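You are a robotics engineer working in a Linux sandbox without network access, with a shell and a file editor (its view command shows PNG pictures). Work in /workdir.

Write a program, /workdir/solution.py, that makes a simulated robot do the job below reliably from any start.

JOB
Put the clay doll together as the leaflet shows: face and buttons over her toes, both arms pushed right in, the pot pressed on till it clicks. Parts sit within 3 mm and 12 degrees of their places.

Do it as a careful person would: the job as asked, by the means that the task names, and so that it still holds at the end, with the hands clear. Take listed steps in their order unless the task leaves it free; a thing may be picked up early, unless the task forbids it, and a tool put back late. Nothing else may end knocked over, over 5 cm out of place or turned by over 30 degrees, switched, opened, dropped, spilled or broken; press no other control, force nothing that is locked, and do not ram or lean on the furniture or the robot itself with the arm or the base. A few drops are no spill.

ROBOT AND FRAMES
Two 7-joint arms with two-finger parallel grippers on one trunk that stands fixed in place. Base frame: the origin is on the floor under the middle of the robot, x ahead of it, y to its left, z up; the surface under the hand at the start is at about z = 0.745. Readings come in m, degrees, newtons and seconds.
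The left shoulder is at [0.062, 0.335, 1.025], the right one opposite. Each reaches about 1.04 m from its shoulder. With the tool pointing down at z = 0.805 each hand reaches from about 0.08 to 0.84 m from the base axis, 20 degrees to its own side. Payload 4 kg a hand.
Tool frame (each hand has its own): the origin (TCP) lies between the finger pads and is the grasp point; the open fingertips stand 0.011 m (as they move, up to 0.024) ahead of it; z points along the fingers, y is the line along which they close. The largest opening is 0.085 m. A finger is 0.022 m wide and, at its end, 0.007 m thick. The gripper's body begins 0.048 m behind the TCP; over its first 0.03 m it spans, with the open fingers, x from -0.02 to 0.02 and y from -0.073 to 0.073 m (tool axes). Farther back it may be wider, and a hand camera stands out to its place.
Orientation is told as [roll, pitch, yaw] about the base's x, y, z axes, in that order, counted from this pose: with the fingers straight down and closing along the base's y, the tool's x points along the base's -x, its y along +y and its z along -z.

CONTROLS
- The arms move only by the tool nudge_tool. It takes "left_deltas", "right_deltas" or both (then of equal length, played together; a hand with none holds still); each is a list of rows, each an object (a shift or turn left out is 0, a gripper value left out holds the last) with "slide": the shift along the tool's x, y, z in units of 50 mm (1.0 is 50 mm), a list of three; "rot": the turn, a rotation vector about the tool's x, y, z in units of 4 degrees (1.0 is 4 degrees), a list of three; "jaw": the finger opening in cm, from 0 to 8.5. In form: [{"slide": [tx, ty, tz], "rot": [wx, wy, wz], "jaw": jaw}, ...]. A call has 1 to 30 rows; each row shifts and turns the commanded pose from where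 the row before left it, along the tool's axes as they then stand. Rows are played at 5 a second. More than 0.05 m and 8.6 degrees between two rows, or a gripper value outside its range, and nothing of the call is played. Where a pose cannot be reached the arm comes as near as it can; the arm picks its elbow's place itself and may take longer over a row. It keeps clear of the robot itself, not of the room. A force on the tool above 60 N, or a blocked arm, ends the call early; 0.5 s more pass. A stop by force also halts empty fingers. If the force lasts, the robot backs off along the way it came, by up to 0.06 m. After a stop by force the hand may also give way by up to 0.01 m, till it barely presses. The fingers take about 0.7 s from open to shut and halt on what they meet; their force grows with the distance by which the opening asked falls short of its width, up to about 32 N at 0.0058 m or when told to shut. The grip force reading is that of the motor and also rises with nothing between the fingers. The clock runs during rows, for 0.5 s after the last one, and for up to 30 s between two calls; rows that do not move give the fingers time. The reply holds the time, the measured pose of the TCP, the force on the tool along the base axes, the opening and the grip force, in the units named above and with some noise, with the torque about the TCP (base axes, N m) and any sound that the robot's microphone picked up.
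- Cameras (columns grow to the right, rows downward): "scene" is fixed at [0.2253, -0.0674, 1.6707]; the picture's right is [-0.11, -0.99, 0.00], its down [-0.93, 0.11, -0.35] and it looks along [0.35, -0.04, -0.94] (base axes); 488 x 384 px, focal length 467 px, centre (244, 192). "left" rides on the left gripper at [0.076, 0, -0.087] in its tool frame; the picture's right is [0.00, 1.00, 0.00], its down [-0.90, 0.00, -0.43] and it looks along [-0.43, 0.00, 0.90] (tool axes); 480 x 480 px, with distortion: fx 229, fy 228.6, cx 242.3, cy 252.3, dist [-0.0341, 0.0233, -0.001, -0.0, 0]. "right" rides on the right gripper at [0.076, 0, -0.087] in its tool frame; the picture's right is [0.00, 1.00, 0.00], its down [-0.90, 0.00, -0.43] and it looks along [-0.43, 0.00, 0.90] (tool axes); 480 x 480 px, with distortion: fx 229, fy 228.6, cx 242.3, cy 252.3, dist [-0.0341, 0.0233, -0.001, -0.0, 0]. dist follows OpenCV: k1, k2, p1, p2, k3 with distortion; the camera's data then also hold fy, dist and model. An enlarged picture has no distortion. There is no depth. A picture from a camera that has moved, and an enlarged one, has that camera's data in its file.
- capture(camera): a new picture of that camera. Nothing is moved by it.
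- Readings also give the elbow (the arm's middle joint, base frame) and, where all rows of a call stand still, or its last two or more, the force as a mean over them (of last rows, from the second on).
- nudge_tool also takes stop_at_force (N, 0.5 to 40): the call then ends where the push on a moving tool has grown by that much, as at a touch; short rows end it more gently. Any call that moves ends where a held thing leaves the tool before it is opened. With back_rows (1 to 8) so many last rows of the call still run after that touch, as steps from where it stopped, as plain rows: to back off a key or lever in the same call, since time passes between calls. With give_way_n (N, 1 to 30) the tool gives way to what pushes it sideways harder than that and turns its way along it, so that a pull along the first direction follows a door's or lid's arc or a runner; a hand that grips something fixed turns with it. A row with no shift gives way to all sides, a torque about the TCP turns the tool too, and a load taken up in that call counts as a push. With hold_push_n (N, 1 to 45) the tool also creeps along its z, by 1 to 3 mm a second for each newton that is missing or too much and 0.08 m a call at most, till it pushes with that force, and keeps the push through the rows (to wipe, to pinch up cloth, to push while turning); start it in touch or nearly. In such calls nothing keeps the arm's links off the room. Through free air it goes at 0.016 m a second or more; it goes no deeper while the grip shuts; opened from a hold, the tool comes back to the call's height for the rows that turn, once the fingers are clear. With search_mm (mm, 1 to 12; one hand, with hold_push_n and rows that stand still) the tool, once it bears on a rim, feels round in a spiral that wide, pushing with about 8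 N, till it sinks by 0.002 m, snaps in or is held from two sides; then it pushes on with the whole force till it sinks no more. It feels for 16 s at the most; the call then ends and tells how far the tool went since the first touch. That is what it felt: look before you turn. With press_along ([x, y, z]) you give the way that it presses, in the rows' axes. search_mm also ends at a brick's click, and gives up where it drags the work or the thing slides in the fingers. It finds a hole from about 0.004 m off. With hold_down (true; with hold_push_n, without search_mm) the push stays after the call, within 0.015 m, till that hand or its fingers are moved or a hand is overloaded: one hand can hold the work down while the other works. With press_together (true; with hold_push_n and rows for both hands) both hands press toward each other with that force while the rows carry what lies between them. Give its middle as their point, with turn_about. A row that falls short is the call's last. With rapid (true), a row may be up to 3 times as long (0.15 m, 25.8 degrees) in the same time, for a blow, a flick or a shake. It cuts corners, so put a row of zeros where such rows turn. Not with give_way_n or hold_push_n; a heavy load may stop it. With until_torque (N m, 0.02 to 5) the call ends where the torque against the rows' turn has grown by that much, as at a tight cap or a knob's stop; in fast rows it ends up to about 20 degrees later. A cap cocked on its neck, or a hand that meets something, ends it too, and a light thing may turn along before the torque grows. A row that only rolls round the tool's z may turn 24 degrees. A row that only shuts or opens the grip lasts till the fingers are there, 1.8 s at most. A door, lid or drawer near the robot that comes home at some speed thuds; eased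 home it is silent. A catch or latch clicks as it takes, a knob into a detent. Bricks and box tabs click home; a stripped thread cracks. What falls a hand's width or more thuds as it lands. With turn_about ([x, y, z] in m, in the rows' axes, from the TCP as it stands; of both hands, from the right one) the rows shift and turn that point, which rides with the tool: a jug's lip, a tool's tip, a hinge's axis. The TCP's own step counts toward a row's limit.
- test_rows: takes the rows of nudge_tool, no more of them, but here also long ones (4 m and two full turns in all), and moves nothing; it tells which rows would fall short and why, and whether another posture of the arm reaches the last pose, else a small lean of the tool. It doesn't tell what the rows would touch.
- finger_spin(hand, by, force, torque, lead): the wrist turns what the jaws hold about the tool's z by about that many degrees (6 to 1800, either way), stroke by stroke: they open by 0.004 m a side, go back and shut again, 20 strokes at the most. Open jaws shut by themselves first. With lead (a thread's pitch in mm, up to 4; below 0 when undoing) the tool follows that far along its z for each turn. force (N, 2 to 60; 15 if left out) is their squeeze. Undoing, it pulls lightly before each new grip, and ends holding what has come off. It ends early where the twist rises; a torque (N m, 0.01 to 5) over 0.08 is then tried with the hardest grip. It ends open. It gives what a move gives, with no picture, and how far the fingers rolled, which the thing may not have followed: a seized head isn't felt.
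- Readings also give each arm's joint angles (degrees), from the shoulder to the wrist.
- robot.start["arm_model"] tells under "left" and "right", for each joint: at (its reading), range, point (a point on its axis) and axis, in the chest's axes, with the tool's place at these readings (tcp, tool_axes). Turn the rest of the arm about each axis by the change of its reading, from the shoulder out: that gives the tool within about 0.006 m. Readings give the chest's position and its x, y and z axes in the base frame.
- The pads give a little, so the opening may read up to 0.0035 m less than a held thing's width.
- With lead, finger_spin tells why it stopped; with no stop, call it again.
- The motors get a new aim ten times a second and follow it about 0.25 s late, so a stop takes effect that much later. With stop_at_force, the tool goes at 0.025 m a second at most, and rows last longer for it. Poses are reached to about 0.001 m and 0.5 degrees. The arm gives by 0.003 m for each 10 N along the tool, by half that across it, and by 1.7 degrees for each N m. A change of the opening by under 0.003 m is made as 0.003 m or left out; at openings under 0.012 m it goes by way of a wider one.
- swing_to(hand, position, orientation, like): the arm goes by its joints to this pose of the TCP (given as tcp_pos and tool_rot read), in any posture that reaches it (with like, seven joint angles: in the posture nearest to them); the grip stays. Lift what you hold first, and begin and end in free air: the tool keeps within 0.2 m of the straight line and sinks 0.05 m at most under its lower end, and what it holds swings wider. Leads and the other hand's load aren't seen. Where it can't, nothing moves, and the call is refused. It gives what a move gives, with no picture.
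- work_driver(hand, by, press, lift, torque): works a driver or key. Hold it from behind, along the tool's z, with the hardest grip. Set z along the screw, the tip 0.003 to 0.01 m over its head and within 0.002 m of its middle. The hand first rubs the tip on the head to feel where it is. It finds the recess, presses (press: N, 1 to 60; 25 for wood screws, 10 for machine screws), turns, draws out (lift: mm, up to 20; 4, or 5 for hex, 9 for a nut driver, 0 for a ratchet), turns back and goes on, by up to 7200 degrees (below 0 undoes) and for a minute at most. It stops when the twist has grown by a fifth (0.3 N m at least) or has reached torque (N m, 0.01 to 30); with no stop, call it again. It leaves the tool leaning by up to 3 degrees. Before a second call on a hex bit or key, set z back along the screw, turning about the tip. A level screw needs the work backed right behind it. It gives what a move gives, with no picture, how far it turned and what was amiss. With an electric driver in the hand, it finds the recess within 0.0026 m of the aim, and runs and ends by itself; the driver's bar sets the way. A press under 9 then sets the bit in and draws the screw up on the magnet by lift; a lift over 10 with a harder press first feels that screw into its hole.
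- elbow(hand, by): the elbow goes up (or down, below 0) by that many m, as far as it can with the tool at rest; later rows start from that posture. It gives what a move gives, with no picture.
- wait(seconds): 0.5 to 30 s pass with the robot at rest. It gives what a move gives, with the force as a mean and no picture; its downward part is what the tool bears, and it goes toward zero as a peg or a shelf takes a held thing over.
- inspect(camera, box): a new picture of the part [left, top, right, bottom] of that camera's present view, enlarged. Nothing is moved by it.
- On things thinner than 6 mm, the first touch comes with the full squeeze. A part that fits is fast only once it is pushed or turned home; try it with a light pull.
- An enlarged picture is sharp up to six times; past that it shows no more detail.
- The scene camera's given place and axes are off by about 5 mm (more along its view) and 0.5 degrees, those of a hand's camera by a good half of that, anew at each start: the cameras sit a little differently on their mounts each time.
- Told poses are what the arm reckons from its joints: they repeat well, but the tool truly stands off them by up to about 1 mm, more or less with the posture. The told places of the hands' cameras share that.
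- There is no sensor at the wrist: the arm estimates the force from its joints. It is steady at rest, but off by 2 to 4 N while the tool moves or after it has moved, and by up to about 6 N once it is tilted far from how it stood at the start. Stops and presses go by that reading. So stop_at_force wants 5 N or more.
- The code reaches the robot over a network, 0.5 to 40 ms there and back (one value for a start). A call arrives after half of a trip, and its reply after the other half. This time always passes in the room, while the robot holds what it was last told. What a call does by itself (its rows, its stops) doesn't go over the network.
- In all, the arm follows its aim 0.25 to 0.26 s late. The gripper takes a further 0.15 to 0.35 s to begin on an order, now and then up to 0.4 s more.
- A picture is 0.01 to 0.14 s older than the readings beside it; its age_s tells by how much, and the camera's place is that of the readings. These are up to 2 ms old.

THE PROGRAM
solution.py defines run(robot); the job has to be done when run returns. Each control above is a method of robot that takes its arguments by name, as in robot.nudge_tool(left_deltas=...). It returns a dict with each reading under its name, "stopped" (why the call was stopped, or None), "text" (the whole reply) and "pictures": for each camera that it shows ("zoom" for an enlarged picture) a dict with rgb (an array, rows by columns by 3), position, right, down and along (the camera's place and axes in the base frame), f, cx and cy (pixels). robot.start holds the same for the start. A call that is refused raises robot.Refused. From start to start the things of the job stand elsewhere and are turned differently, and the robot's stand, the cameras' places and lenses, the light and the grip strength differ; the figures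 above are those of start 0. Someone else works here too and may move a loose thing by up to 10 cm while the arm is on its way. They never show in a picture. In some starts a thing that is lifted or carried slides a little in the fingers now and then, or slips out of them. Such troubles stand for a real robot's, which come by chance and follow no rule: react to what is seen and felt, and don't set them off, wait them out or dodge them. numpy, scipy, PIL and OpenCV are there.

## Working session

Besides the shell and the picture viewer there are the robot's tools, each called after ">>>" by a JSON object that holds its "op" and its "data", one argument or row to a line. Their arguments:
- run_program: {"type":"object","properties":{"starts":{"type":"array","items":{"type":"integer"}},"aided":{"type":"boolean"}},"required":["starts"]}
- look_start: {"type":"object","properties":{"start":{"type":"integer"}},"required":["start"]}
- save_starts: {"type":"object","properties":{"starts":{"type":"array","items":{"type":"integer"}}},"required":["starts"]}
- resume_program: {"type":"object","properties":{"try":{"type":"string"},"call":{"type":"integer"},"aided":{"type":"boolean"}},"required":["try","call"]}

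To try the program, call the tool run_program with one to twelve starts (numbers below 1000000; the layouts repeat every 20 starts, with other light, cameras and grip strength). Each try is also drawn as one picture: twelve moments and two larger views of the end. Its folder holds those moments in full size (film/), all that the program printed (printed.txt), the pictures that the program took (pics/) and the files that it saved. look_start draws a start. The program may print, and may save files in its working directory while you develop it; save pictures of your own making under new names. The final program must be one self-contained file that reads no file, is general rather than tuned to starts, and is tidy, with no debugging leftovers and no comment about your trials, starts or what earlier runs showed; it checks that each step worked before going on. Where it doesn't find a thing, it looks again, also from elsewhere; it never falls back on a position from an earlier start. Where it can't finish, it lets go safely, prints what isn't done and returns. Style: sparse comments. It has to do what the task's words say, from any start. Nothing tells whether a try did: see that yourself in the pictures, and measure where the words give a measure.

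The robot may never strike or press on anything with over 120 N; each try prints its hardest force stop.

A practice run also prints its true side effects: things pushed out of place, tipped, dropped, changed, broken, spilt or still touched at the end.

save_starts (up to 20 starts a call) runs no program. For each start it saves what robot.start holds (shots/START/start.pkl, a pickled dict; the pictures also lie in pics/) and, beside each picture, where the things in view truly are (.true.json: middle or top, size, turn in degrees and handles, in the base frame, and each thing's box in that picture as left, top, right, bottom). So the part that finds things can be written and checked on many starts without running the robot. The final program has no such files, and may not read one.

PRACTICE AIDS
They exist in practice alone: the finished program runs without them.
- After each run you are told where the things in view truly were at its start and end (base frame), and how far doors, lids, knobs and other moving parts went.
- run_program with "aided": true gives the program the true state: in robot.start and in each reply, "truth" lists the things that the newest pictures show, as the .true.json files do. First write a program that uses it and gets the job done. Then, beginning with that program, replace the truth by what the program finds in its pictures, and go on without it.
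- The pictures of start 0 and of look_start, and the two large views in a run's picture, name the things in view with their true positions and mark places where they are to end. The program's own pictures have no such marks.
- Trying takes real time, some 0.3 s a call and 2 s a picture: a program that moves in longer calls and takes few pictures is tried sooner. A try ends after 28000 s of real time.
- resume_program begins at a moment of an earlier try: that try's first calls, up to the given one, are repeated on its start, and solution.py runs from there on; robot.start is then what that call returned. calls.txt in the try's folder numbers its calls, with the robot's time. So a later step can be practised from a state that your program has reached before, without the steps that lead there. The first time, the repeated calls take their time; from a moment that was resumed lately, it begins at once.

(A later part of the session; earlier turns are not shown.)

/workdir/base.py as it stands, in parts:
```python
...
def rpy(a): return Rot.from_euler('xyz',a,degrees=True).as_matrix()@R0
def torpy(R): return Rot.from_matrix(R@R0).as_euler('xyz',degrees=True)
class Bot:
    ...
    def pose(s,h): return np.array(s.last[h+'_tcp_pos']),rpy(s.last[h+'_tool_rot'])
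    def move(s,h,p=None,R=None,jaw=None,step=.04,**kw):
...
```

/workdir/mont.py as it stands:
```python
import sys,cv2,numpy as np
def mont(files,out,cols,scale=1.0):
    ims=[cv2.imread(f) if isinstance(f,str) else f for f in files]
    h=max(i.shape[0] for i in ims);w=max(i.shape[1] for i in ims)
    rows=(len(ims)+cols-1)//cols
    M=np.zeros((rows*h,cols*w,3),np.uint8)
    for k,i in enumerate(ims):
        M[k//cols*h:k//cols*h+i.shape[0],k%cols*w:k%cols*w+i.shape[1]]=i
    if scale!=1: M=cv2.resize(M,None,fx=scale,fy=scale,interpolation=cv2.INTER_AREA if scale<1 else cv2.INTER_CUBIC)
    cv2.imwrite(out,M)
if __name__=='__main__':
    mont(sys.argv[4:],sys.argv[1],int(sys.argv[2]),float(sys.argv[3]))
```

>>> {"op": "run_program", "data": {
  "starts": [1],
  "aided": true
}}

```text
start 1: the program ran to its end; ended at 2 s after 10 calls; force stops 0; side effects: none; picture: runs/002_start1/film.png
truly, at the start (base frame, m): doll skirt middle [0.628, 0.09, 0.788], turned -90.0 degrees; doll belt middle [0.523, 0.17, 0.767], turned -90.0 degrees; doll bodice middle [0.628, 0.17, 0.779], turned -90.0 degrees; doll necklace middle [0.523, 0.09, 0.766], turned -90.0 degrees; doll head middle [0.727, 0.021, 0.761], turned -47.0 degrees; head pad middle [0.523, -0.24, 0.766], turned -90.0 degrees; raised arm middle [0.628, -0.214, 0.83], turned -90.0 degrees; lowered arm middle [0.62, -0.253, 0.789], turned -90.0 degrees; doll pot middle [0.647, -0.138, 0.767], turned -77.0 degrees; doll plinth middle [0.578, -0.035, 0.835], turned -90.0 degrees; doll board middle [0.578, -0.035, 0.778], turned -90.0 degrees; orange t-shirt middle [0.721, 0.405, 0.777], its own corners (two of the hem, then the upper outer ends) [[0.642, 0.4, 0.746], [0.714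, 0.408, 0.746], [0.77, 0.306, 0.746], [0.666, 0.482, 0.746]], the middle of its top edge [0.805, 0.382, 0.75], 20% lying open; doll leaflet middle [0.855, -0.049, 0.878], turned -92.0 degrees
truly, at the end (base frame, m): doll skirt middle [0.628, 0.09, 0.788], turned -90.0 degrees; doll belt middle [0.523, 0.17, 0.767], turned -90.0 degrees; doll bodice middle [0.628, 0.17, 0.779], turned -90.0 degrees; doll necklace middle [0.523, 0.09, 0.766], turned -90.0 degrees; doll head middle [0.727, 0.021, 0.761], turned -47.0 degrees; head pad middle [0.523, -0.24, 0.766], turned -90.0 degrees; raised arm middle [0.628, -0.214, 0.83], turned -90.0 degrees; lowered arm middle [0.62, -0.253, 0.789], turned -90.0 degrees; doll pot middle [0.647, -0.138, 0.767], turned -77.0 degrees; doll plinth middle [0.578, -0.035, 0.835], turned -90.0 degrees; doll board middle [0.578, -0.035, 0.778], turned -90.0 degrees; doll leaflet middle [0.855, -0.049, 0.878], turned -92.0 degrees; orange t-shirt middle [0.721, 0.405, 0.777], its own corners (two of the hem, then the upper outer ends) [[0.642, 0.4, 0.746], [0.714, 0.408, 0.746], [0.77, 0.306, 0.746], [0.666, 0.482, 0.746]], the middle of its top edge [0.805, 0.382, 0.75], 20% lying open
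re': [0.628, 0.17, 0.779], 'size': [0.034, 0.024, 0.032], 'yaw': -90.0, 'tilt': 0, 'foot_top_z': [0.763, 0.795]}, {'name': 'doll necklace', 'centre': [0.523, 0.09, 0.766], 'size': [0.022, 0.022, 0.007], 'yaw': -90.0, 'tilt': 0, 'foot_top_z': [0.763, 0.77]}, {'name': 'doll head', 'centre': [0.727, 0.021, 0.761], 'size': [0.038, 0.048, 0.034], 'yaw': -47.0, 'tilt': 71, 'foot_top_z': [0.729, 0.794]}, {'name': 'head pad', 'centre': [0.523, -0.24, 0.766], 'size': [0.025, 0.025, 0.007], 'yaw': -90.0, 'tilt': 0, 'foot_top_z': [0.763, 0.77]}, {'name': 'raised arm', 'centre': [0.628, -0.214, 0.83], 'size': [0.034, 0.014, 0.069], 'yaw': -90.0, 'tilt': 2, 'foot_top_z': [0.795, 0.865]}, {'name': 'lowered arm', 'centre': [0.62, -0.253, 0.789], 'size': [0.032, 0.03, 0.041], 'yaw': -90.0, 'tilt': 2, 'foot_top_z': [0.768, 0.81]}, {'name': 'doll pot', 'centre': [0.647, -0.138, 0.767], 'size': [0.03, 0.03, 0.025], 'yaw': -77.0, 'tilt': 0, 'foot_top_z': [0.755, 0.78]}, {'name': 'doll plinth', 'centre': [0.578, -0.035, 0.835], 'size': [0.08, 0.08, 0.16], 'yaw': -90.0, 'tilt': 0, 'foot_top_z': [0.755, 0.915]}, {'name': 'doll board', 'centre': [0.578, -0.035, 0.778], 'size': [0.54, 0.25, 0.067], 'yaw': -90.0, 'tilt': 0, 'foot_top_z': [0.745, 0.812]}, {'name': 'doll leaflet', 'centre': [0.855, -0.049, 0.878], 'size': [0.42, 0.193, 0.265], 'yaw': -92.0, 'tilt': 0, 'foot_top_z': [0.745, 1.01]}, {'name': 'orange t-shirt', 'centre': [0.721, 0.405, 0.777], 'corners': [[0.62, 0.456, 0.749], [0.768, 0.287, 0.753], [0.82, 0.36, 0.747], [0.65, 0.504, 0.748]], 'top_z': 0.856, 'own_corners': [[0.642, 0.4, 0.746], [0.714, 0.408, 0.746], [0.77, 0.306, 0.746], [0.666, 0.482, 0.746]], 'lies_open': 0.2, 'neck': [0.805, 0.382, 0.75]}]
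{'position': array([ 0.5143, -0.0603,  1.0664]), 'right': array([-0.0018,  1.    , -0.001 ]), 'down': array([0.6374, 0.002 , 0.7705]), 'along': array([ 0.7705,  0.0008, -0.6374]), 'f': 1369.4, 'cx': 253.9, 'cy': 313.7, 'age_s': 0.038, 'rgb': (480, 480, 3)}
{'position': array([ 0.5139, -0.0604,  1.0663]), 'right': array([-2.e-03,  1.e+00, -6.e-04]), 'down': array([0.6368, 0.0017, 0.771 ]), 'along': array([ 0.771 ,  0.0012, -0.6368]), 'f': 1373.8, 'cx': 1391.4, 'cy': 1391.4, 'age_s': 0.055, 'rgb': (480, 480, 3)}
{'position': array([ 0.5139, -0.0605,  1.0664]), 'right': array([-2.1e-03,  1.0e+00, -4.0e-04]), 'down': array([0.6363, 0.0016, 0.7714]), 'along': array([ 0.7714,  0.0014, -0.6363]), 'f': 543.1, 'cx': 245.4, 'cy': 124.3, 'age_s': 0.039, 'rgb': (480, 480, 3)}
```

```bash
cd /workdir/runs/002_start1; ls . pics film; cut -c1-400 printed.txt; cat calls.txt | cut -c1-300; python3 ../../mont.py /tmp/a.png 4 1 pics/*zoom.png
```

```text
.:
calls.txt
film
film.png
pics
printed.txt
solution.py

film:
00_0s.png
01_0s.png
02_0s.png
03_0s.png
04_0s.png
05_0s.png
06_2s.png
07_2s.png
08_2s.png
09_2s.png
10_2s.png
11_2s.png

pics:
000_left.json
000_left.png
000_right.json
000_right.png
000_scene.json
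000_scene.png
001_zoom.json
001_zoom.png
002_zoom.json
002_zoom.png
003_zoom.json
003_zoom.png
004_zoom.json
004_zoom.png
006_right.json
006_right.png
007_zoom.json
007_zoom.png
008_zoom.json
008_zoom.png
009_zoom.json
009_zoom.png
010_zoom.json
010_zoom.png
{'position': array([ 0.0148, -0.5594,  1.0479]), 'right': array([ 0.7063, -0.708 ,  0.    ]), 'down': array([-0.1284, -0.1281, -0.9834]), 'along': array([ 0.6962,  0.6946, -0.1813]), 'f': 2025.7, 'cx': -76.6, 'cy': 334.1, 'age_s': 0.106, 'rgb': (384, 488, 3)}
{'position': array([ 0.0148, -0.5594,  1.0479]), 'right': array([ 0.7063, -0.708 ,  0.    ]), 'down': array([-0.1284, -0.1281, -0.9834]), 'along': array([ 0.6962,  0.6946, -0.1813]), 'f': 1841.5, 'cx': -363.8, 'cy': 303.7, 'age_s': 0.09, 'rgb': (384, 488, 3)}
{'position': array([ 0.0148, -0.5594,  1.0479]), 'right': array([ 0.7063, -0.708 ,  0.    ]), 'down': array([-0.1284, -0.1281, -0.9834]), 'along': array([ 0.6962,  0.6946, -0.1813]), 'f': 1929.2, 'cx': -15.7, 'cy': 80.5, 'age_s': 0.063, 'rgb': (384, 488, 3)}
{'position': array([ 0.0148, -0.5594,  1.0479]), 'right': array([ 0.7063, -0.708 ,  0.    ]), 'down': array([-0.1284, -0.1281, -0.9834]), 'along': array([ 0.6962,  0.6946, -0.1813]), 'f': 1841.5, 'cx': -363.8, 'cy': 7.0, 'age_s': 0.113, 'rgb': (384, 488, 3)}
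3.49 times; it has an f, cx and cy of its own
right move [ 0.62 -0.06  1.02] err [ 0.6 -0.4  0.6] [-0.09  0.1  -0.04] None [-2.3, -0.4, -2.2] []
time: 2.1
left_tcp_pos: [0.5145, 0.1734, 1.027]
left_tool_rot: [0.0, 0.0, 0.0]
left_wrist_force: [-0.6, 0.0, 0.1]
left_moment: [-0.01, -0.07, 0.0]
left_opening: 0.085
left_grasp_force: 0.0
left_joint angles: [-9.1, 32.1, -48.4, 77.3, 23.7, 80.9, 141.4]
left_elbow: [0.276, 0.372, 1.3838]
right_tcp_pos: [0.6206, -0.0604, 1.0206]
right_tool_rot: [-0.1, -24.9, 0.0]
right_wrist_force: [-2.3, -0.4, -2.2]
right_moment: [0.0, -0.5, -0.15]
right_opening: 0.085
right_grasp_force: 0.1
right_joint angles: [2.8, 40.3, -56.1, 75.8, 55.4, 68.3, 116.4]
right_elbow: [0.328, -0.3248, 1.349]
right joints allow a turn about the tool's z of: [360.0, -60.0]
chest position: [-0.0, -0.0, 1.025]
chest axes: [[1.0, 0.0001, 0.0], [-0.0001, 1.0, 0.0], [0.0, 0.0, 1.0]]
dict_keys(['stopped', 'text', 'time', 'left_tcp_pos', 'left_tool_rot', 'left_wrist_force', 'left_moment', 'left_opening', 'left_grasp_force', 'left_joint angles', 'left_elbow', 'right_tcp_pos', 'right_tool_rot', 'right_wrist_force', 'right_moment', 'right_opening', 'right_grasp_force', 'right_joint angles', 'right_elbow', "right joints allow a turn about the tool's z of", 'chest position', 'chest 
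taken
[{'name': 'doll skirt', 'centre': [0.628, 0.09, 0.788], 'size': [0.057, 0.057, 0.05], 'yaw': -90.0, 'tilt': 0, 'foot_top_z': [0.763, 0.813]}, {'name': 'doll belt', 'centre': [0.523, 0.17, 0.767], 'size': [0.029, 0.029, 0.008], 'yaw': -90.0, 'tilt': 0, 'foot_top_z': [0.763, 0.771]}, {'name': 'doll bodice', 'centre': [0.628, 0.17, 0.779], 'size': [0.034, 0.024, 0.032], 'yaw': -90.0, 'tilt': 0, 'foot
{'position': array([ 0.5143, -0.0603,  1.0664]), 'right': array([-0.0018,  1.    , -0.001 ]), 'down': array([0.6374, 0.002 , 0.7705]), 'along': array([ 0.7705,  0.0008, -0.6374]), 'f': 1369.4, 'cx': 253.9, 'cy': 313.7, 'age_s': 0.038, 'rgb': (480, 480, 3)}
{'position': array([ 0.5139, -0.0604,  1.0663]), 'right': array([-2.e-03,  1.e+00, -6.e-04]), 'down': array([0.6368, 0.0017, 0.771 ]), 'along': array([ 0.771 ,  0.0012, -0.6368]), 'f': 1373.8, 'cx': 1391.4, 'cy': 1391.4, 'age_s': 0.055, 'rgb': (480, 480, 3)}
{'position': array([ 0.5139, -0.0605,  1.0664]), 'right': array([-2.1e-03,  1.0e+00, -4.0e-04]), 'down': array([0.6363, 0.0016, 0.7714]), 'along': array([ 0.7714,  0.0014, -0.6363]), 'f': 543.1, 'cx': 245.4, 'cy': 124.3, 'age_s': 0.039, 'rgb': (480, 480, 3)}
1 0.0 s inspect
2 0.1 s inspect
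3 0.1 s inspect
4 0.2 s inspect
5 2.1 s nudge_tool
6 2.2 s capture
7 2.2 s inspect
8 2.2 s inspect
9 2.3 s inspect
10 2.3 s inspect
```

View /tmp/a.png

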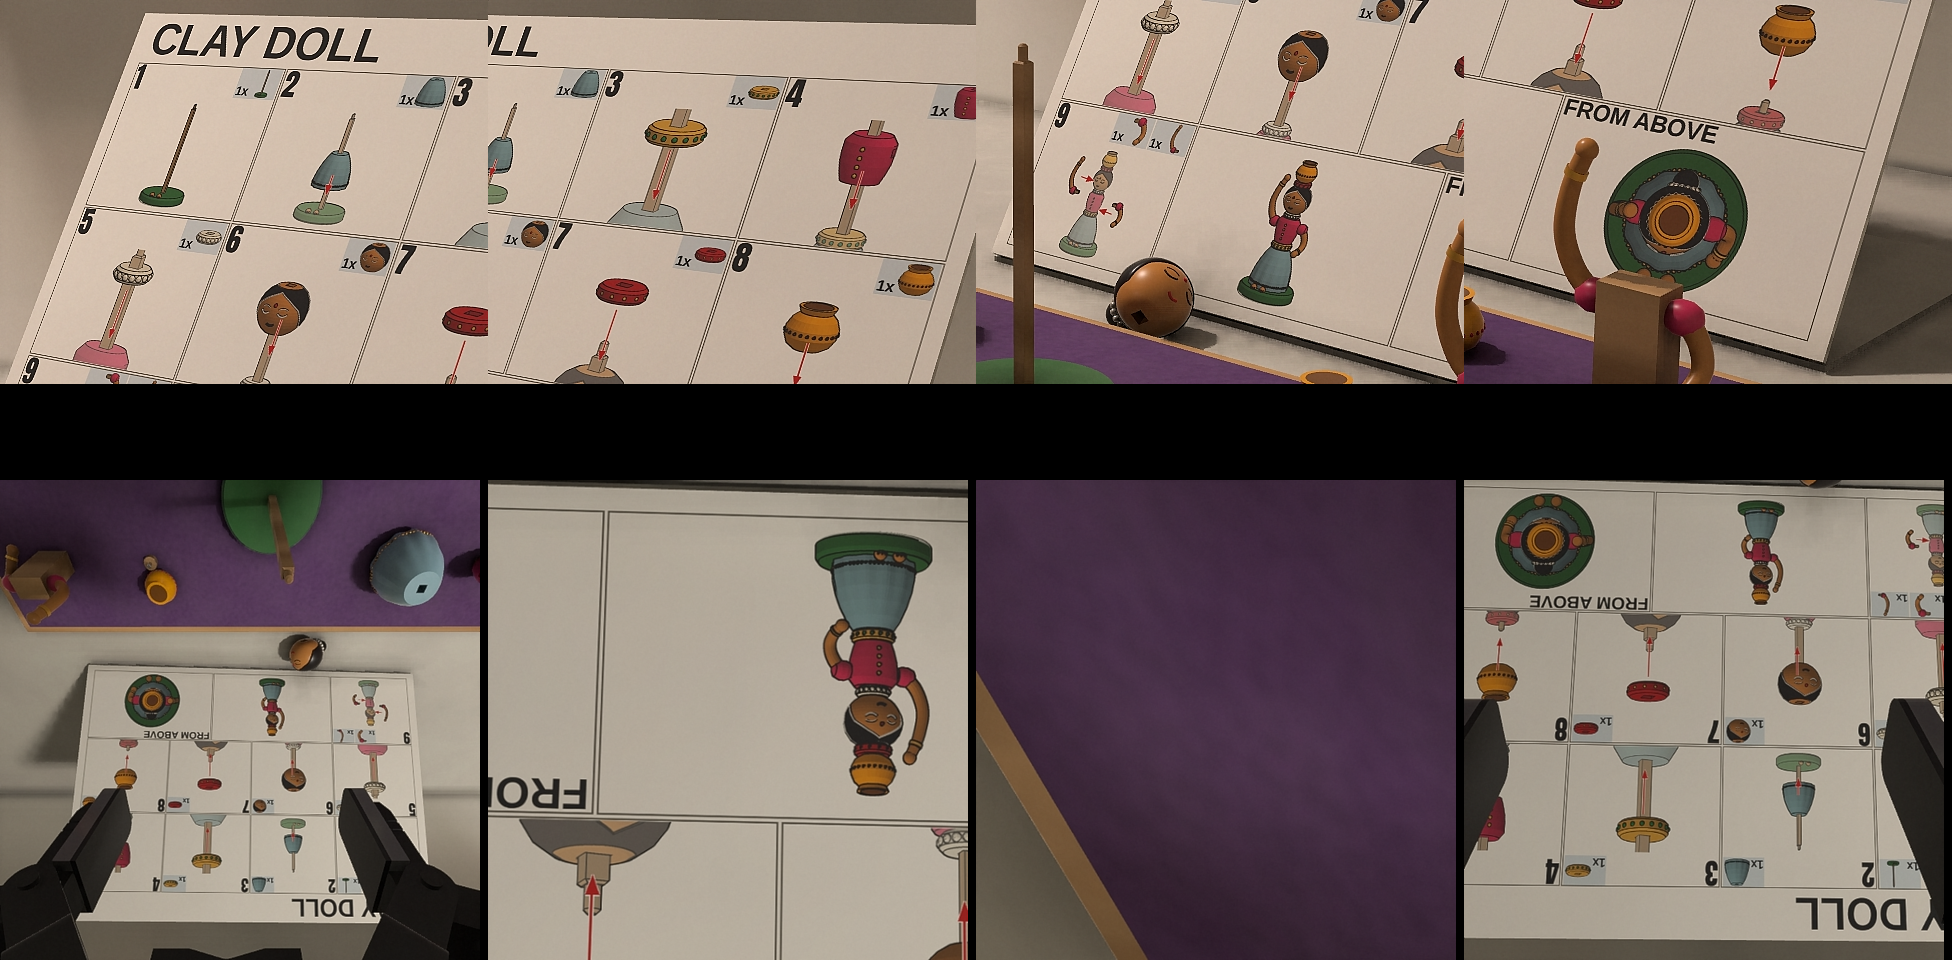

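```bash
cd /workdir; cat >> base.py <<'E'
    def swing(s,h,p,R,**kw):
        s.last=s.r.swing_to(hand=h,position=list(map(float,p)),orientation=list(map(float,torpy(R))),**kw)
        print('swing',s.last['stopped'],s.last[h+'_joint angles'])
    def view(s,h,target,R,dist,off=(0,-.25)):
        a=np.array([-.431,0,.902])+off[0]*np.array([0,1,0])+off[1]*np.array([-.902,0,-.431]);a/=np.linalg.norm(a)
        cam=np.array(target)-R@a*dist
        s.move(h,cam-R@np.array([.076,0,-.087]),R)
        s.last=s.r.wait(seconds=.5)
    def zoom(s,h,target,size):
        p,R=s.pose(h);d=R.T@(np.array(target)-p)-np.array([.076,0,-.087])
        c=np.array([[0,1,0],[-.902,0,-.431],[-.431,0,.902]])@d
        u=242.3+229*c[0]/c[2];v=252.3+229*c[1]/c[2];w=max(40,229*size/2/c[2])
        u=np.clip(u,w,480-w);v=np.clip(v,w,480-w)
        return s.r.inspect(camera=h,box=[int(u-w),int(v-w),int(u+w),int(v+w)])['pictures']['zoom']
E
cat base.py > solution.py; cat >> solution.py <<'E'
def run(robot):
    b=Bot(robot)
    O=np.array([.628,.015,0])
    P=lambda x,y,z:O+np.array([x/1000,y/1000,z])
    b.move('right',[.45,-.35,1.08])
    b.view('left',P(0,165,.78),rpy([0,0,0]),.2)
    robot.capture(camera='left')
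    for q in [P(50,125,.8),P(50,205,.785),P(-55,125,.767),P(-55,205,.767)]: b.zoom('left',q,.06)
    b.view('left',P(-55,165,.77),rpy([0,-55,0]),.17)
    robot.capture(camera='left');robot.capture(camera='scene')
    for q in [P(50,125,.785),P(50,205,.775),P(-55,125,.767),P(-55,205,.767)]: b.zoom('left',q,.06)
    b.move('left',[.45,.2,1.0])
    b.view('left',P(0,0,.91),rpy([0,-70,0]),.13)
    robot.capture(camera='left');b.zoom('left',P(0,0,.9),.03)
    b.move('left',b.pose('left')[0]+[0,0,.05])
    b.view('left',P(0,0,.91),rpy([0,0,0]),.15)
    b.zoom('left',P(0,0,.91),.03);b.zoom('left',P(0,0,.77),.1)
    b.move('left',[.45,.35,1.08])
    b.view('right',P(0,-170,.78),rpy([0,0,0]),.24)
    robot.capture(camera='right')
    Q=[P(50,-195,.82),P(-55,-205,.767),P(-5,-118,.772),P(81,-46,.767)]
    for q in Q: b.zoom('right',q,.09 if q is Q[0] else .05)
    b.view('right',P(50,-200,.81),rpy([0,-60,0]),.2)
    robot.capture(camera='right');robot.capture(camera='scene')
    b.zoom('right',P(50,-195,.815),.12)
    b.zoom('right',P(50,-200,.795),.03)
    b.zoom('right',P(50,-180,.835),.03)
    b.zoom('right',Q[2],.05);b.zoom('right',Q[3],.05)
    b.view('right',P(-55,-165,.77),rpy([0,-55,0]),.17)
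    b.zoom('right',Q[1],.05);b.zoom('right',P(-55,-120,.765),.05)
E
```

```text
(no output)
```

>>> {"op": "run_program", "data": {
  "starts": [2],
  "aided": true
}}

```text
start 2: the program ran to its end; ended at 36 s after 47 calls; force stops 0; side effects: none; picture: runs/003_start2/film.png
truly, at the start (base frame, m): doll skirt middle [0.678, 0.14, 0.788], turned -90.0 degrees; doll belt middle [0.573, 0.22, 0.767], turned -90.0 degrees; doll bodice middle [0.678, 0.22, 0.779], turned -90.0 degrees; doll necklace middle [0.573, 0.14, 0.766], turned -90.0 degrees; doll head middle [0.623, -0.103, 0.772], turned -19.0 degrees; head pad middle [0.573, -0.19, 0.766], turned -90.0 degrees; raised arm middle [0.678, -0.164, 0.83], turned -90.0 degrees; lowered arm middle [0.67, -0.203, 0.789], turned -90.0 degrees; doll pot middle [0.709, -0.031, 0.767], turned -13.0 degrees; doll plinth middle [0.628, 0.015, 0.835], turned -90.0 degrees; doll board middle [0.628, 0.015, 0.778], turned -90.0 degrees
truly, at the end (base frame, m): doll skirt middle [0.678, 0.14, 0.788], turned -90.0 degrees; doll belt middle [0.573, 0.22, 0.767], turned -90.0 degrees; doll bodice middle [0.678, 0.22, 0.779], turned -90.0 degrees; doll necklace middle [0.573, 0.14, 0.766], turned -90.0 degrees; doll head middle [0.623, -0.103, 0.772], turned -19.0 degrees; head pad middle [0.573, -0.19, 0.766], turned -90.0 degrees; raised arm middle [0.678, -0.164, 0.83], turned -90.0 degrees; lowered arm middle [0.67, -0.203, 0.789], turned -90.0 degrees; doll pot middle [0.709, -0.031, 0.767], turned -13.0 degrees; doll plinth middle [0.628, 0.015, 0.835], turned -90.0 degrees; doll board middle [0.628, 0.015, 0.778], turned -90.0 degrees; doll leaflet middle [0.899, 0.075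, 0.878], turned -88.0 degrees
right move [ 0.45 -0.35  1.08] err [-0.2  0.5 -0.2] [ 0.1 -0.1 -0. ] None [-0.3, -0.2, -0.2] []
left move [0.6641 0.18   0.889 ] err [ 0.4  0.  -0.6] [ 0.   0.3 -0.1] None [-1.4, -3.0, 0.9] []
left move [0.532  0.18   0.8501] err [ 0.1  1.  -0.7] [-0.06 -0.2  -0.08] None [-0.2, -1.0, 0.9] []
left move [0.45 0.2  1.  ] err [  64.9  -16.5 -118.9] [0. 0. 0.] None [1.2, 0.5, 0.3] []
left move [0.6072 0.015  0.9709] err [-0.2  1.   0. ] [-0.14  0.2   0.02] None [-2.0, 1.6, -0.5] []
left move [0.607  0.0159 1.021 ] err [-0.1 -0.9 -0.7] [0. 0. 0.] None [0.9, 1.1, -0.3] []
left move [0.6741 0.015  0.97  ] err [0.5 0.1 1.3] [ 0.1 -0.4 -0.1] None [1.0, -1.9, 0.9] []
left move [0.45 0.35 1.08] err [0.1 0.2 1.5] [-0.1 -0.1 -0.1] None [1.4, -2.4, -0.8] []
right move [ 0.6561 -0.155   0.9282] err [-0.3 -0.2  0.5] [0.  0.1 0. ] None [0.3, -0.4, -0.6] []
right move [ 0.6017 -0.185   0.8958] err [ 0.9  0.7 -0.6] [-0.2  -0.   -0.05] None [0.3, 0.3, 0.7] []
right move [ 0.532  -0.15    0.8501] err [-0.5 -0.1 -0.1] [ 0.06 -0.1   0.38] None [-0.6, -0.2, 1.7] []
```

```bash
cd /workdir/runs/003*; ls pics/*.png | tr '\n' ' '; F=($(ls pics/*.png | tail -n +4)); python3 ../../mont.py /tmp/a.png 4 1 ${F[@]:0:12};  python3 ../../mont.py /tmp/b.png 4 1 ${F[@]:12:17}
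```

```text
pics/000_left.png pics/000_right.png pics/000_scene.png pics/004_left.png pics/005_zoom.png pics/006_zoom.png pics/007_zoom.png pics/008_zoom.png pics/012_left.png pics/013_scene.png pics/014_zoom.png pics/015_zoom.png pics/016_zoom.png pics/017_zoom.png pics/022_left.png pics/023_zoom.png pics/028_zoom.png pics/029_zoom.png pics/034_right.png pics/035_zoom.png pics/036_zoom.png pics/037_zoom.png pics/038_zoom.png pics/042_right.png pics/043_scene.png pics/044_zoom.png pics/045_zoom.png pics/046_zoom.png pics/047_zoom.png pics/048_zoom.png pics/051_zoom.png pics/052_zoom.png 
```

View /tmp/a.png

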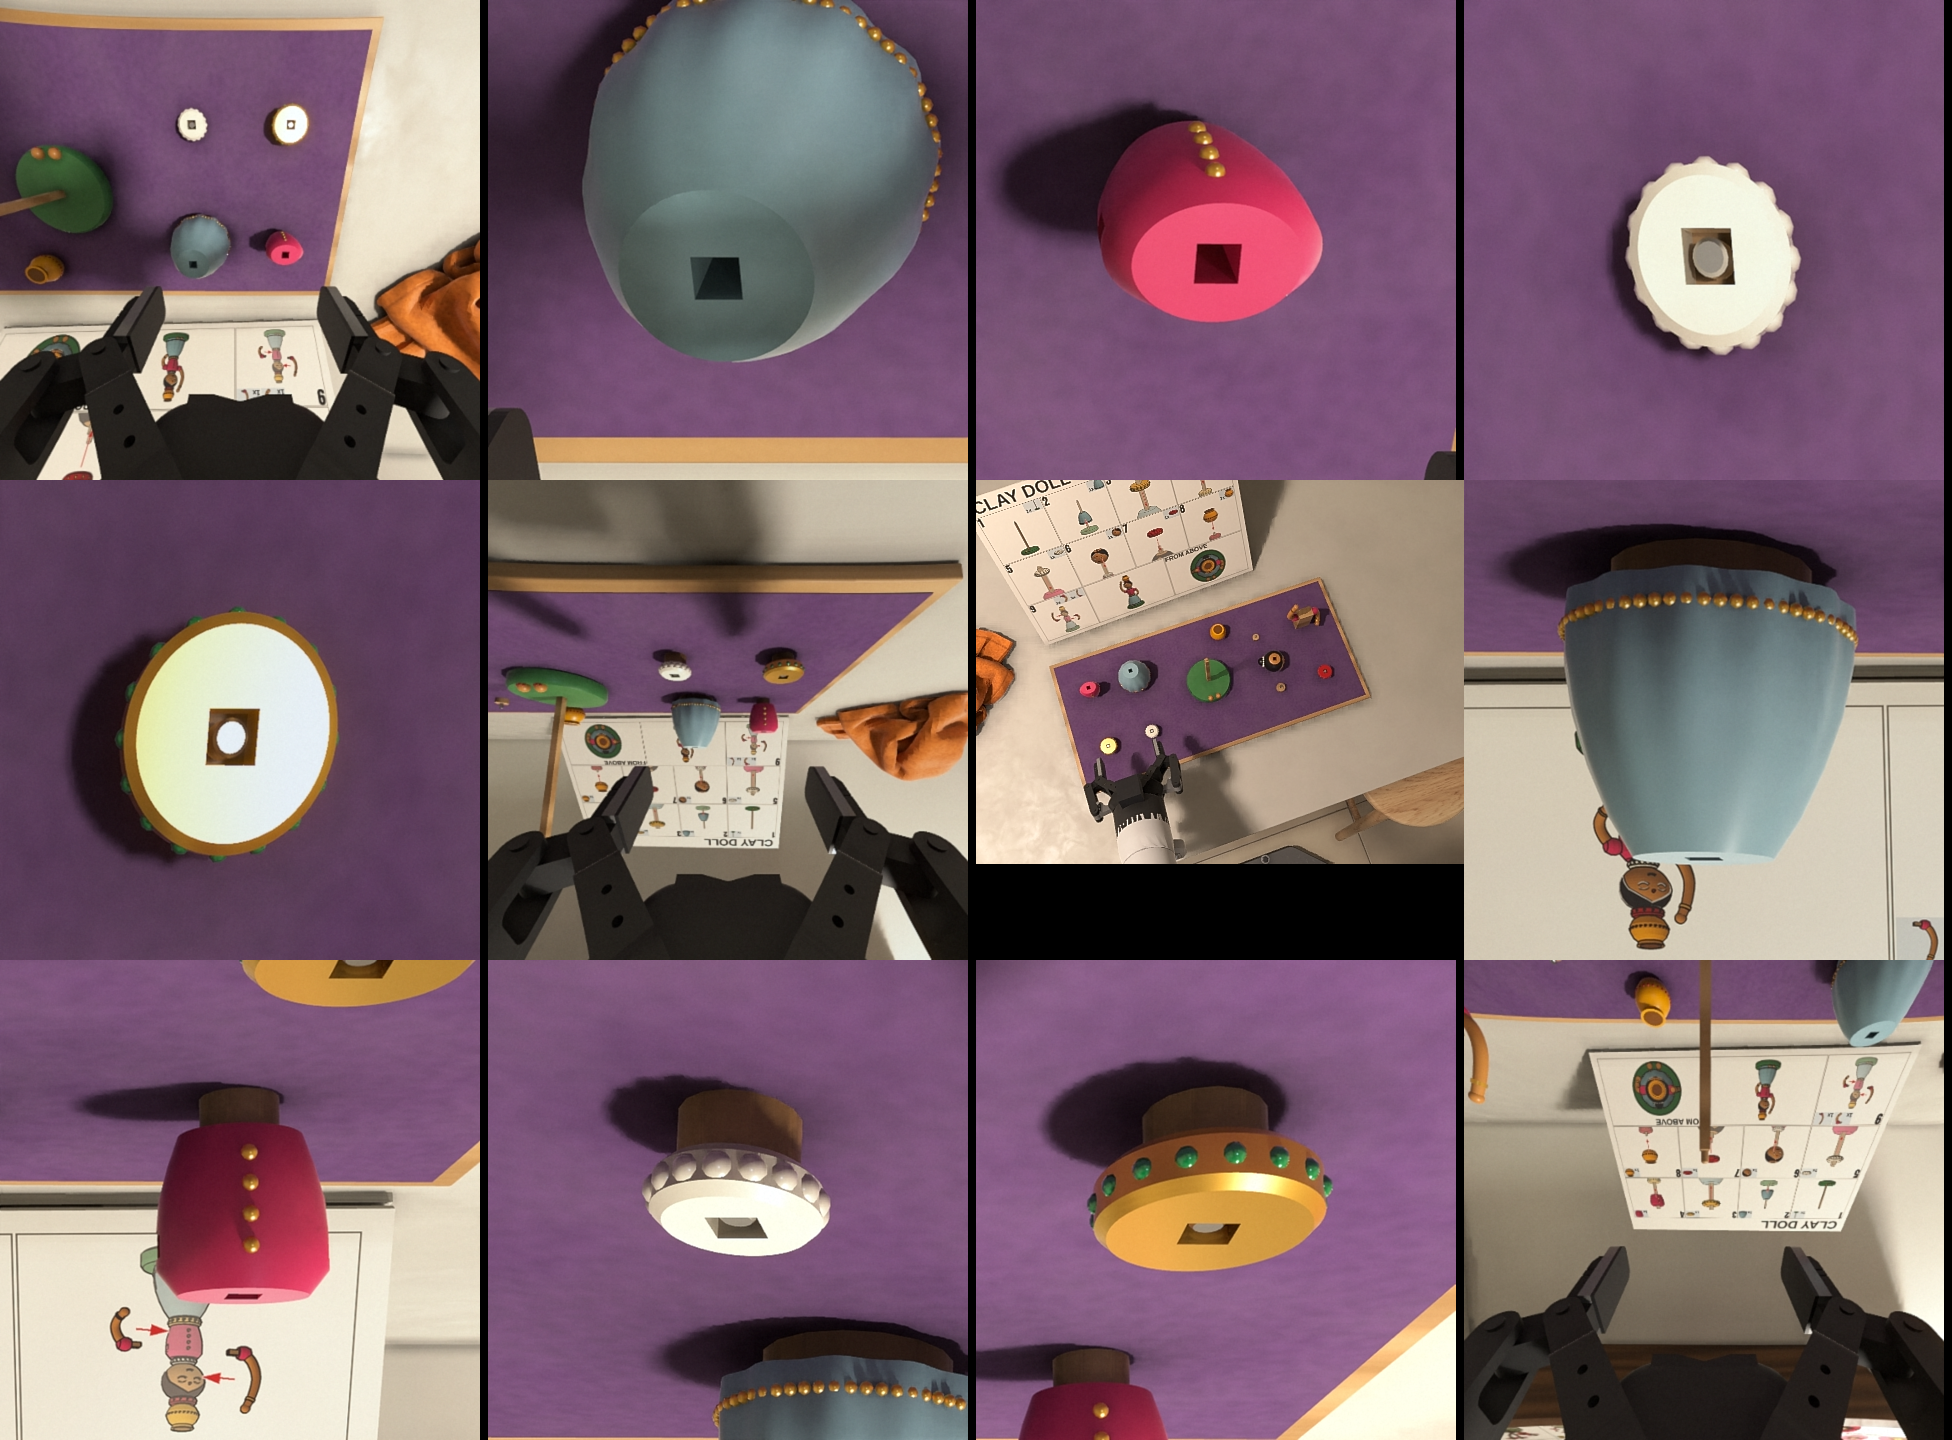

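View /tmp/b.png

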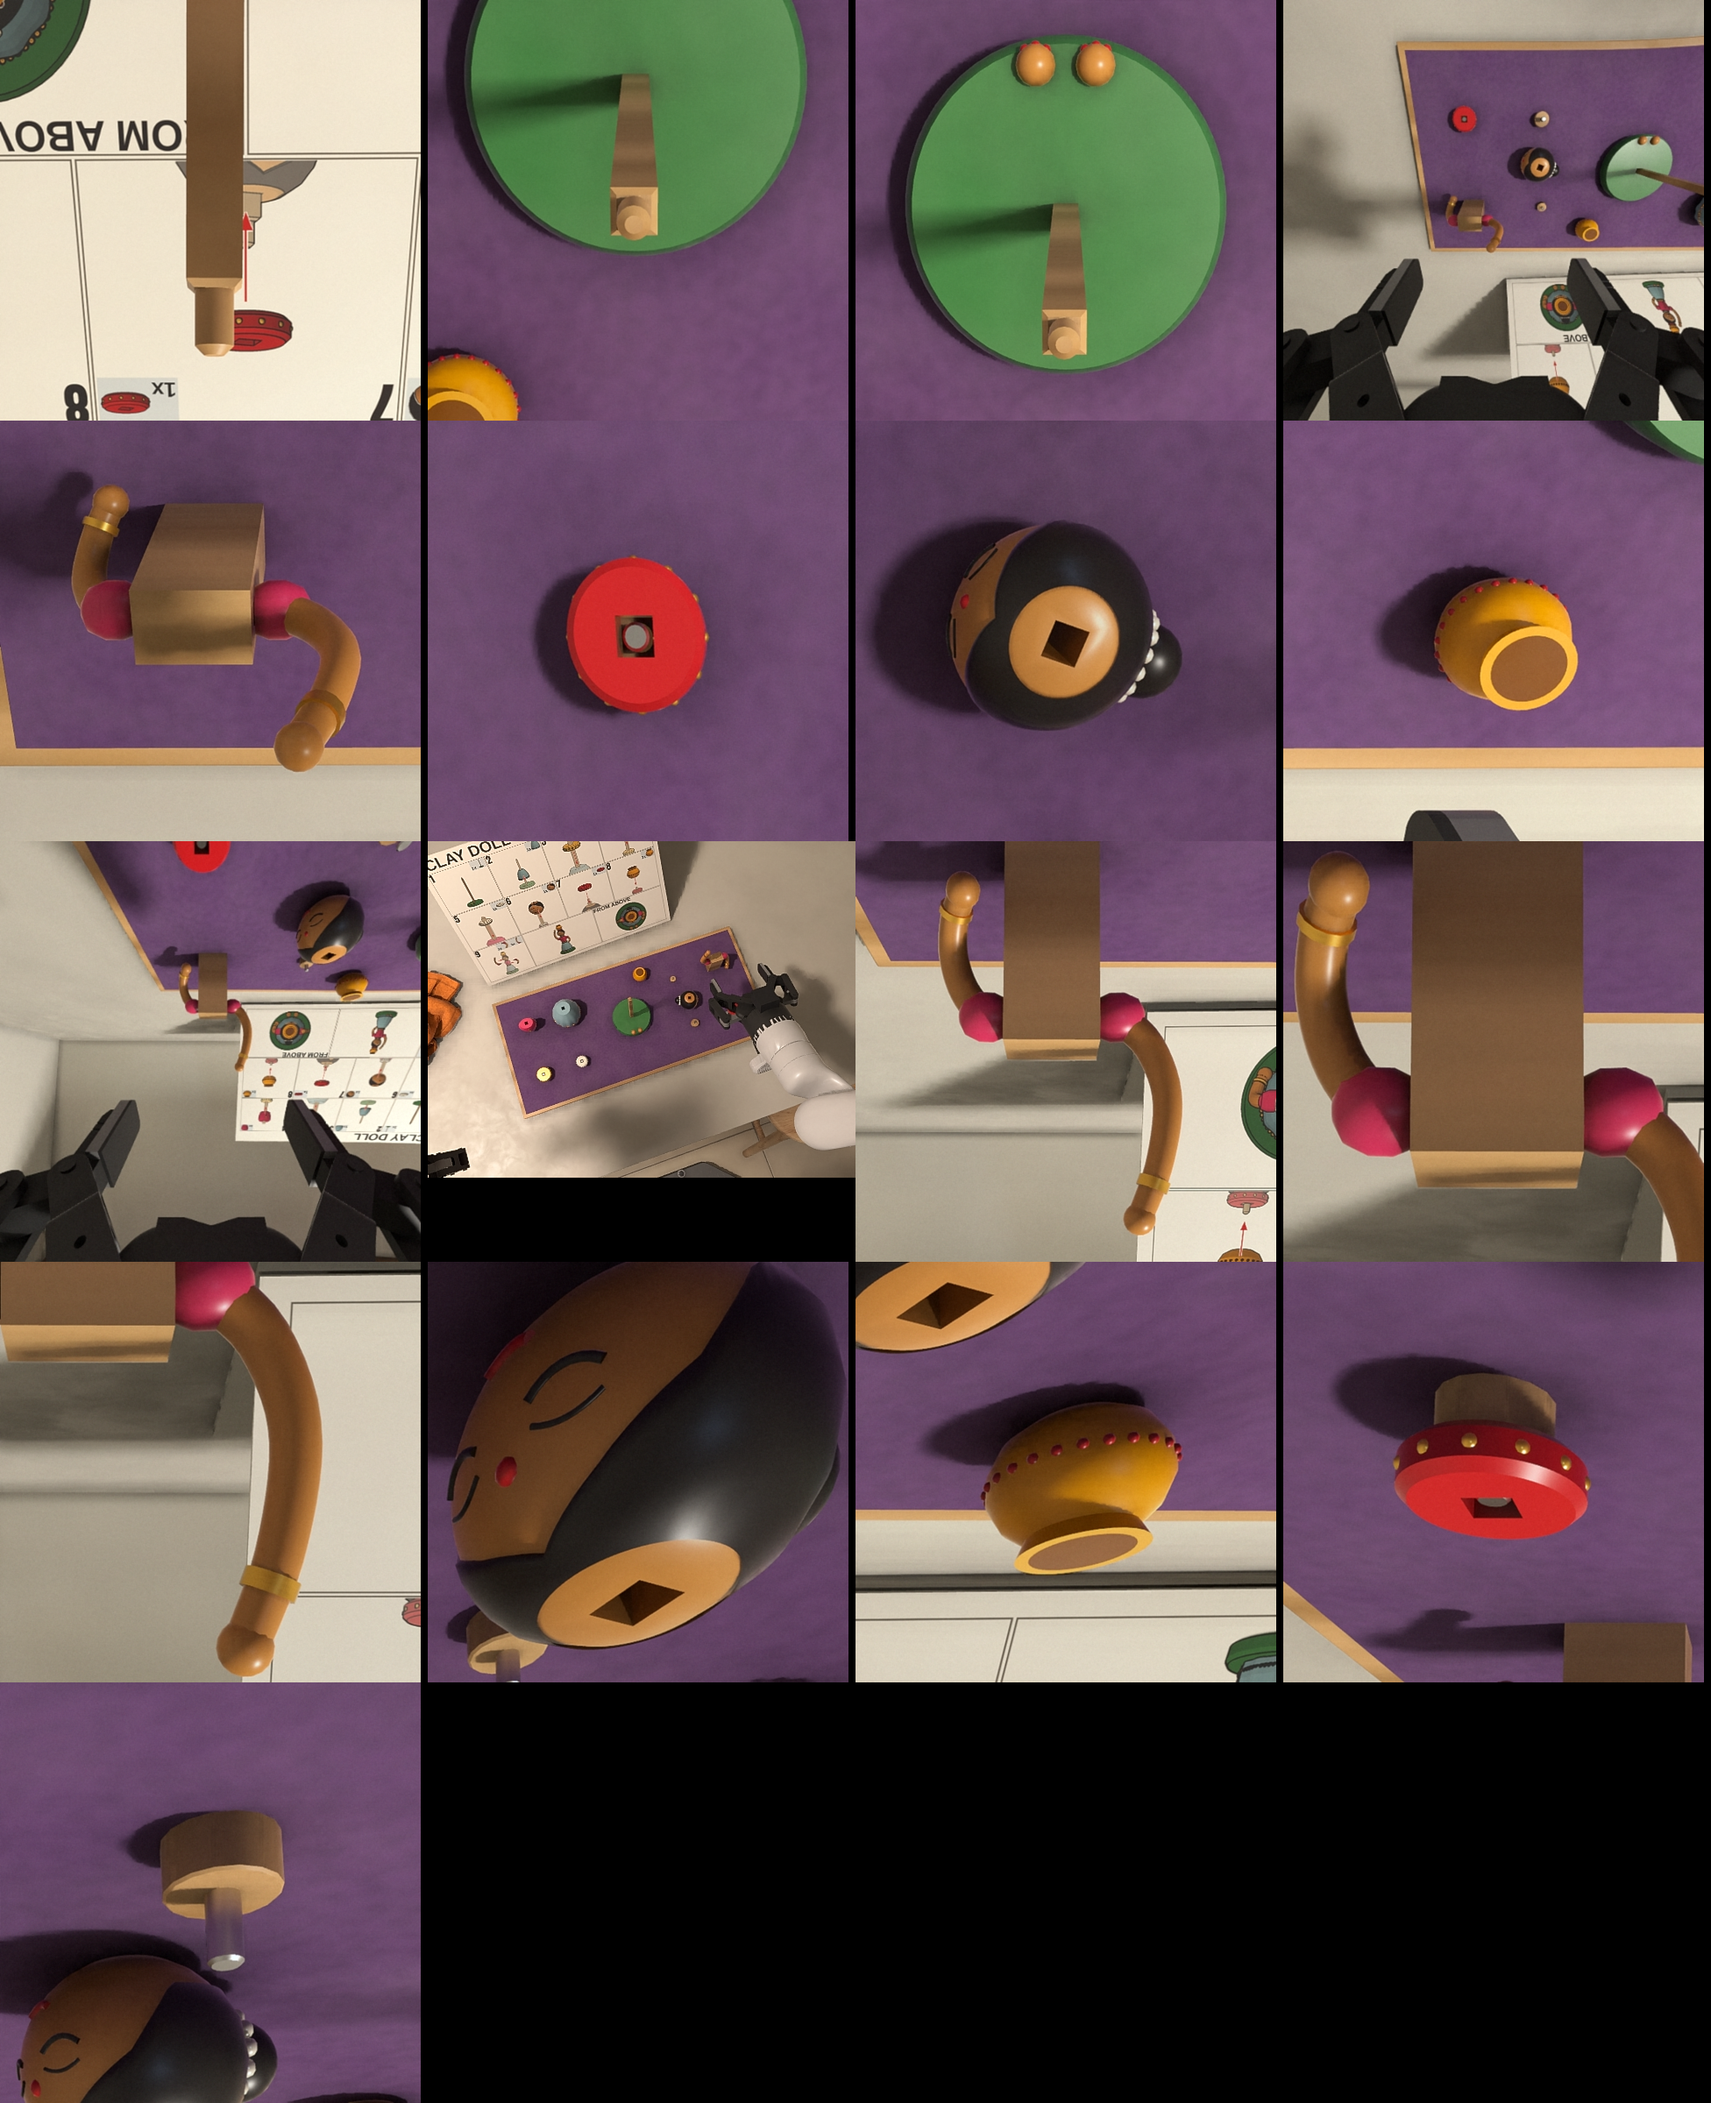

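```bash
cd /workdir
cat base.py > solution.py; cat >> solution.py <<'E'
def ori(az,t,flip=False):
    R=rpy([0,-t,az])
    return R@np.diag([-1.,-1,1]) if flip else R
def run(robot):
    b=Bot(robot)
    O=np.array([.628,.065,0])
    P=lambda x,y,z:O+np.array([x/1000,y/1000,z])
    def show(r,h='left'): print(r['time'],r[h+'_tcp_pos'],r[h+'_tool_rot'],r[h+'_wrist_force'],r[h+'_opening'],r['stopped'])
    for k in range(3):
        show(robot.nudge_tool(left_deltas=[{'slide':[0,0,.9]}]));
        show(robot.nudge_tool(left_deltas=[{'slide':[0,0,-.15]}]*6));
    show(robot.wait(seconds=.5));show(robot.wait(seconds=.5));show(robot.wait(seconds=2))
    for k in range(4): show(robot.nudge_tool(left_deltas=[{'slide':[0.004,0,0]}]))
    b.last=robot.wait(seconds=1);show(b.last)
    r=robot.test_rows(left_deltas=[{'rot':[0,0,-22]},{'rot':[0,0,-22]},{'slide':[-12,0,0]}]);print(r)
    r=robot.test_rows(left_deltas=[{'rot':[0,0,22]}]);print(r['text'])
    b.move('left',[.5,.2,1.0],ori(-90,65))
    b.move('right',[.5,-.12,.88],ori(0,0));b.last=robot.wait(seconds=1);print(b.last['text'])
    robot.inspect(camera='left',box=[140,150,340,350])
    b.move('right',jaw=0);b.last=robot.wait(seconds=1)
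    robot.inspect(camera='left',box=[140,150,340,350])
    b.zoom('left',[.5,-.12,.88],.05)
    b.move('right',R=ori(90,0),jaw=.03);b.last=robot.wait(seconds=1);print(b.last['text'])
    robot.inspect(camera='left',box=[140,150,340,350])
    b.zoom('left',[.5,-.12,.88],.05)
    b.move('right',jaw=.06);b.last=robot.wait(seconds=1)
    robot.inspect(camera='left',box=[140,150,340,350])
    b.move('right',P(0,-40,.93),ori(90,0),jaw=0)
    r=b.move('right',P(0,-11,.93),step=.001,stop_at_force=8)
    print([t for t in robot.capture(camera='scene')['truth'] if 'plinth' in t['name'] or 'board' in t['name']])
    b.move('right',P(0,-40,.93),step=.002)
E
```

```text
(no output)
```

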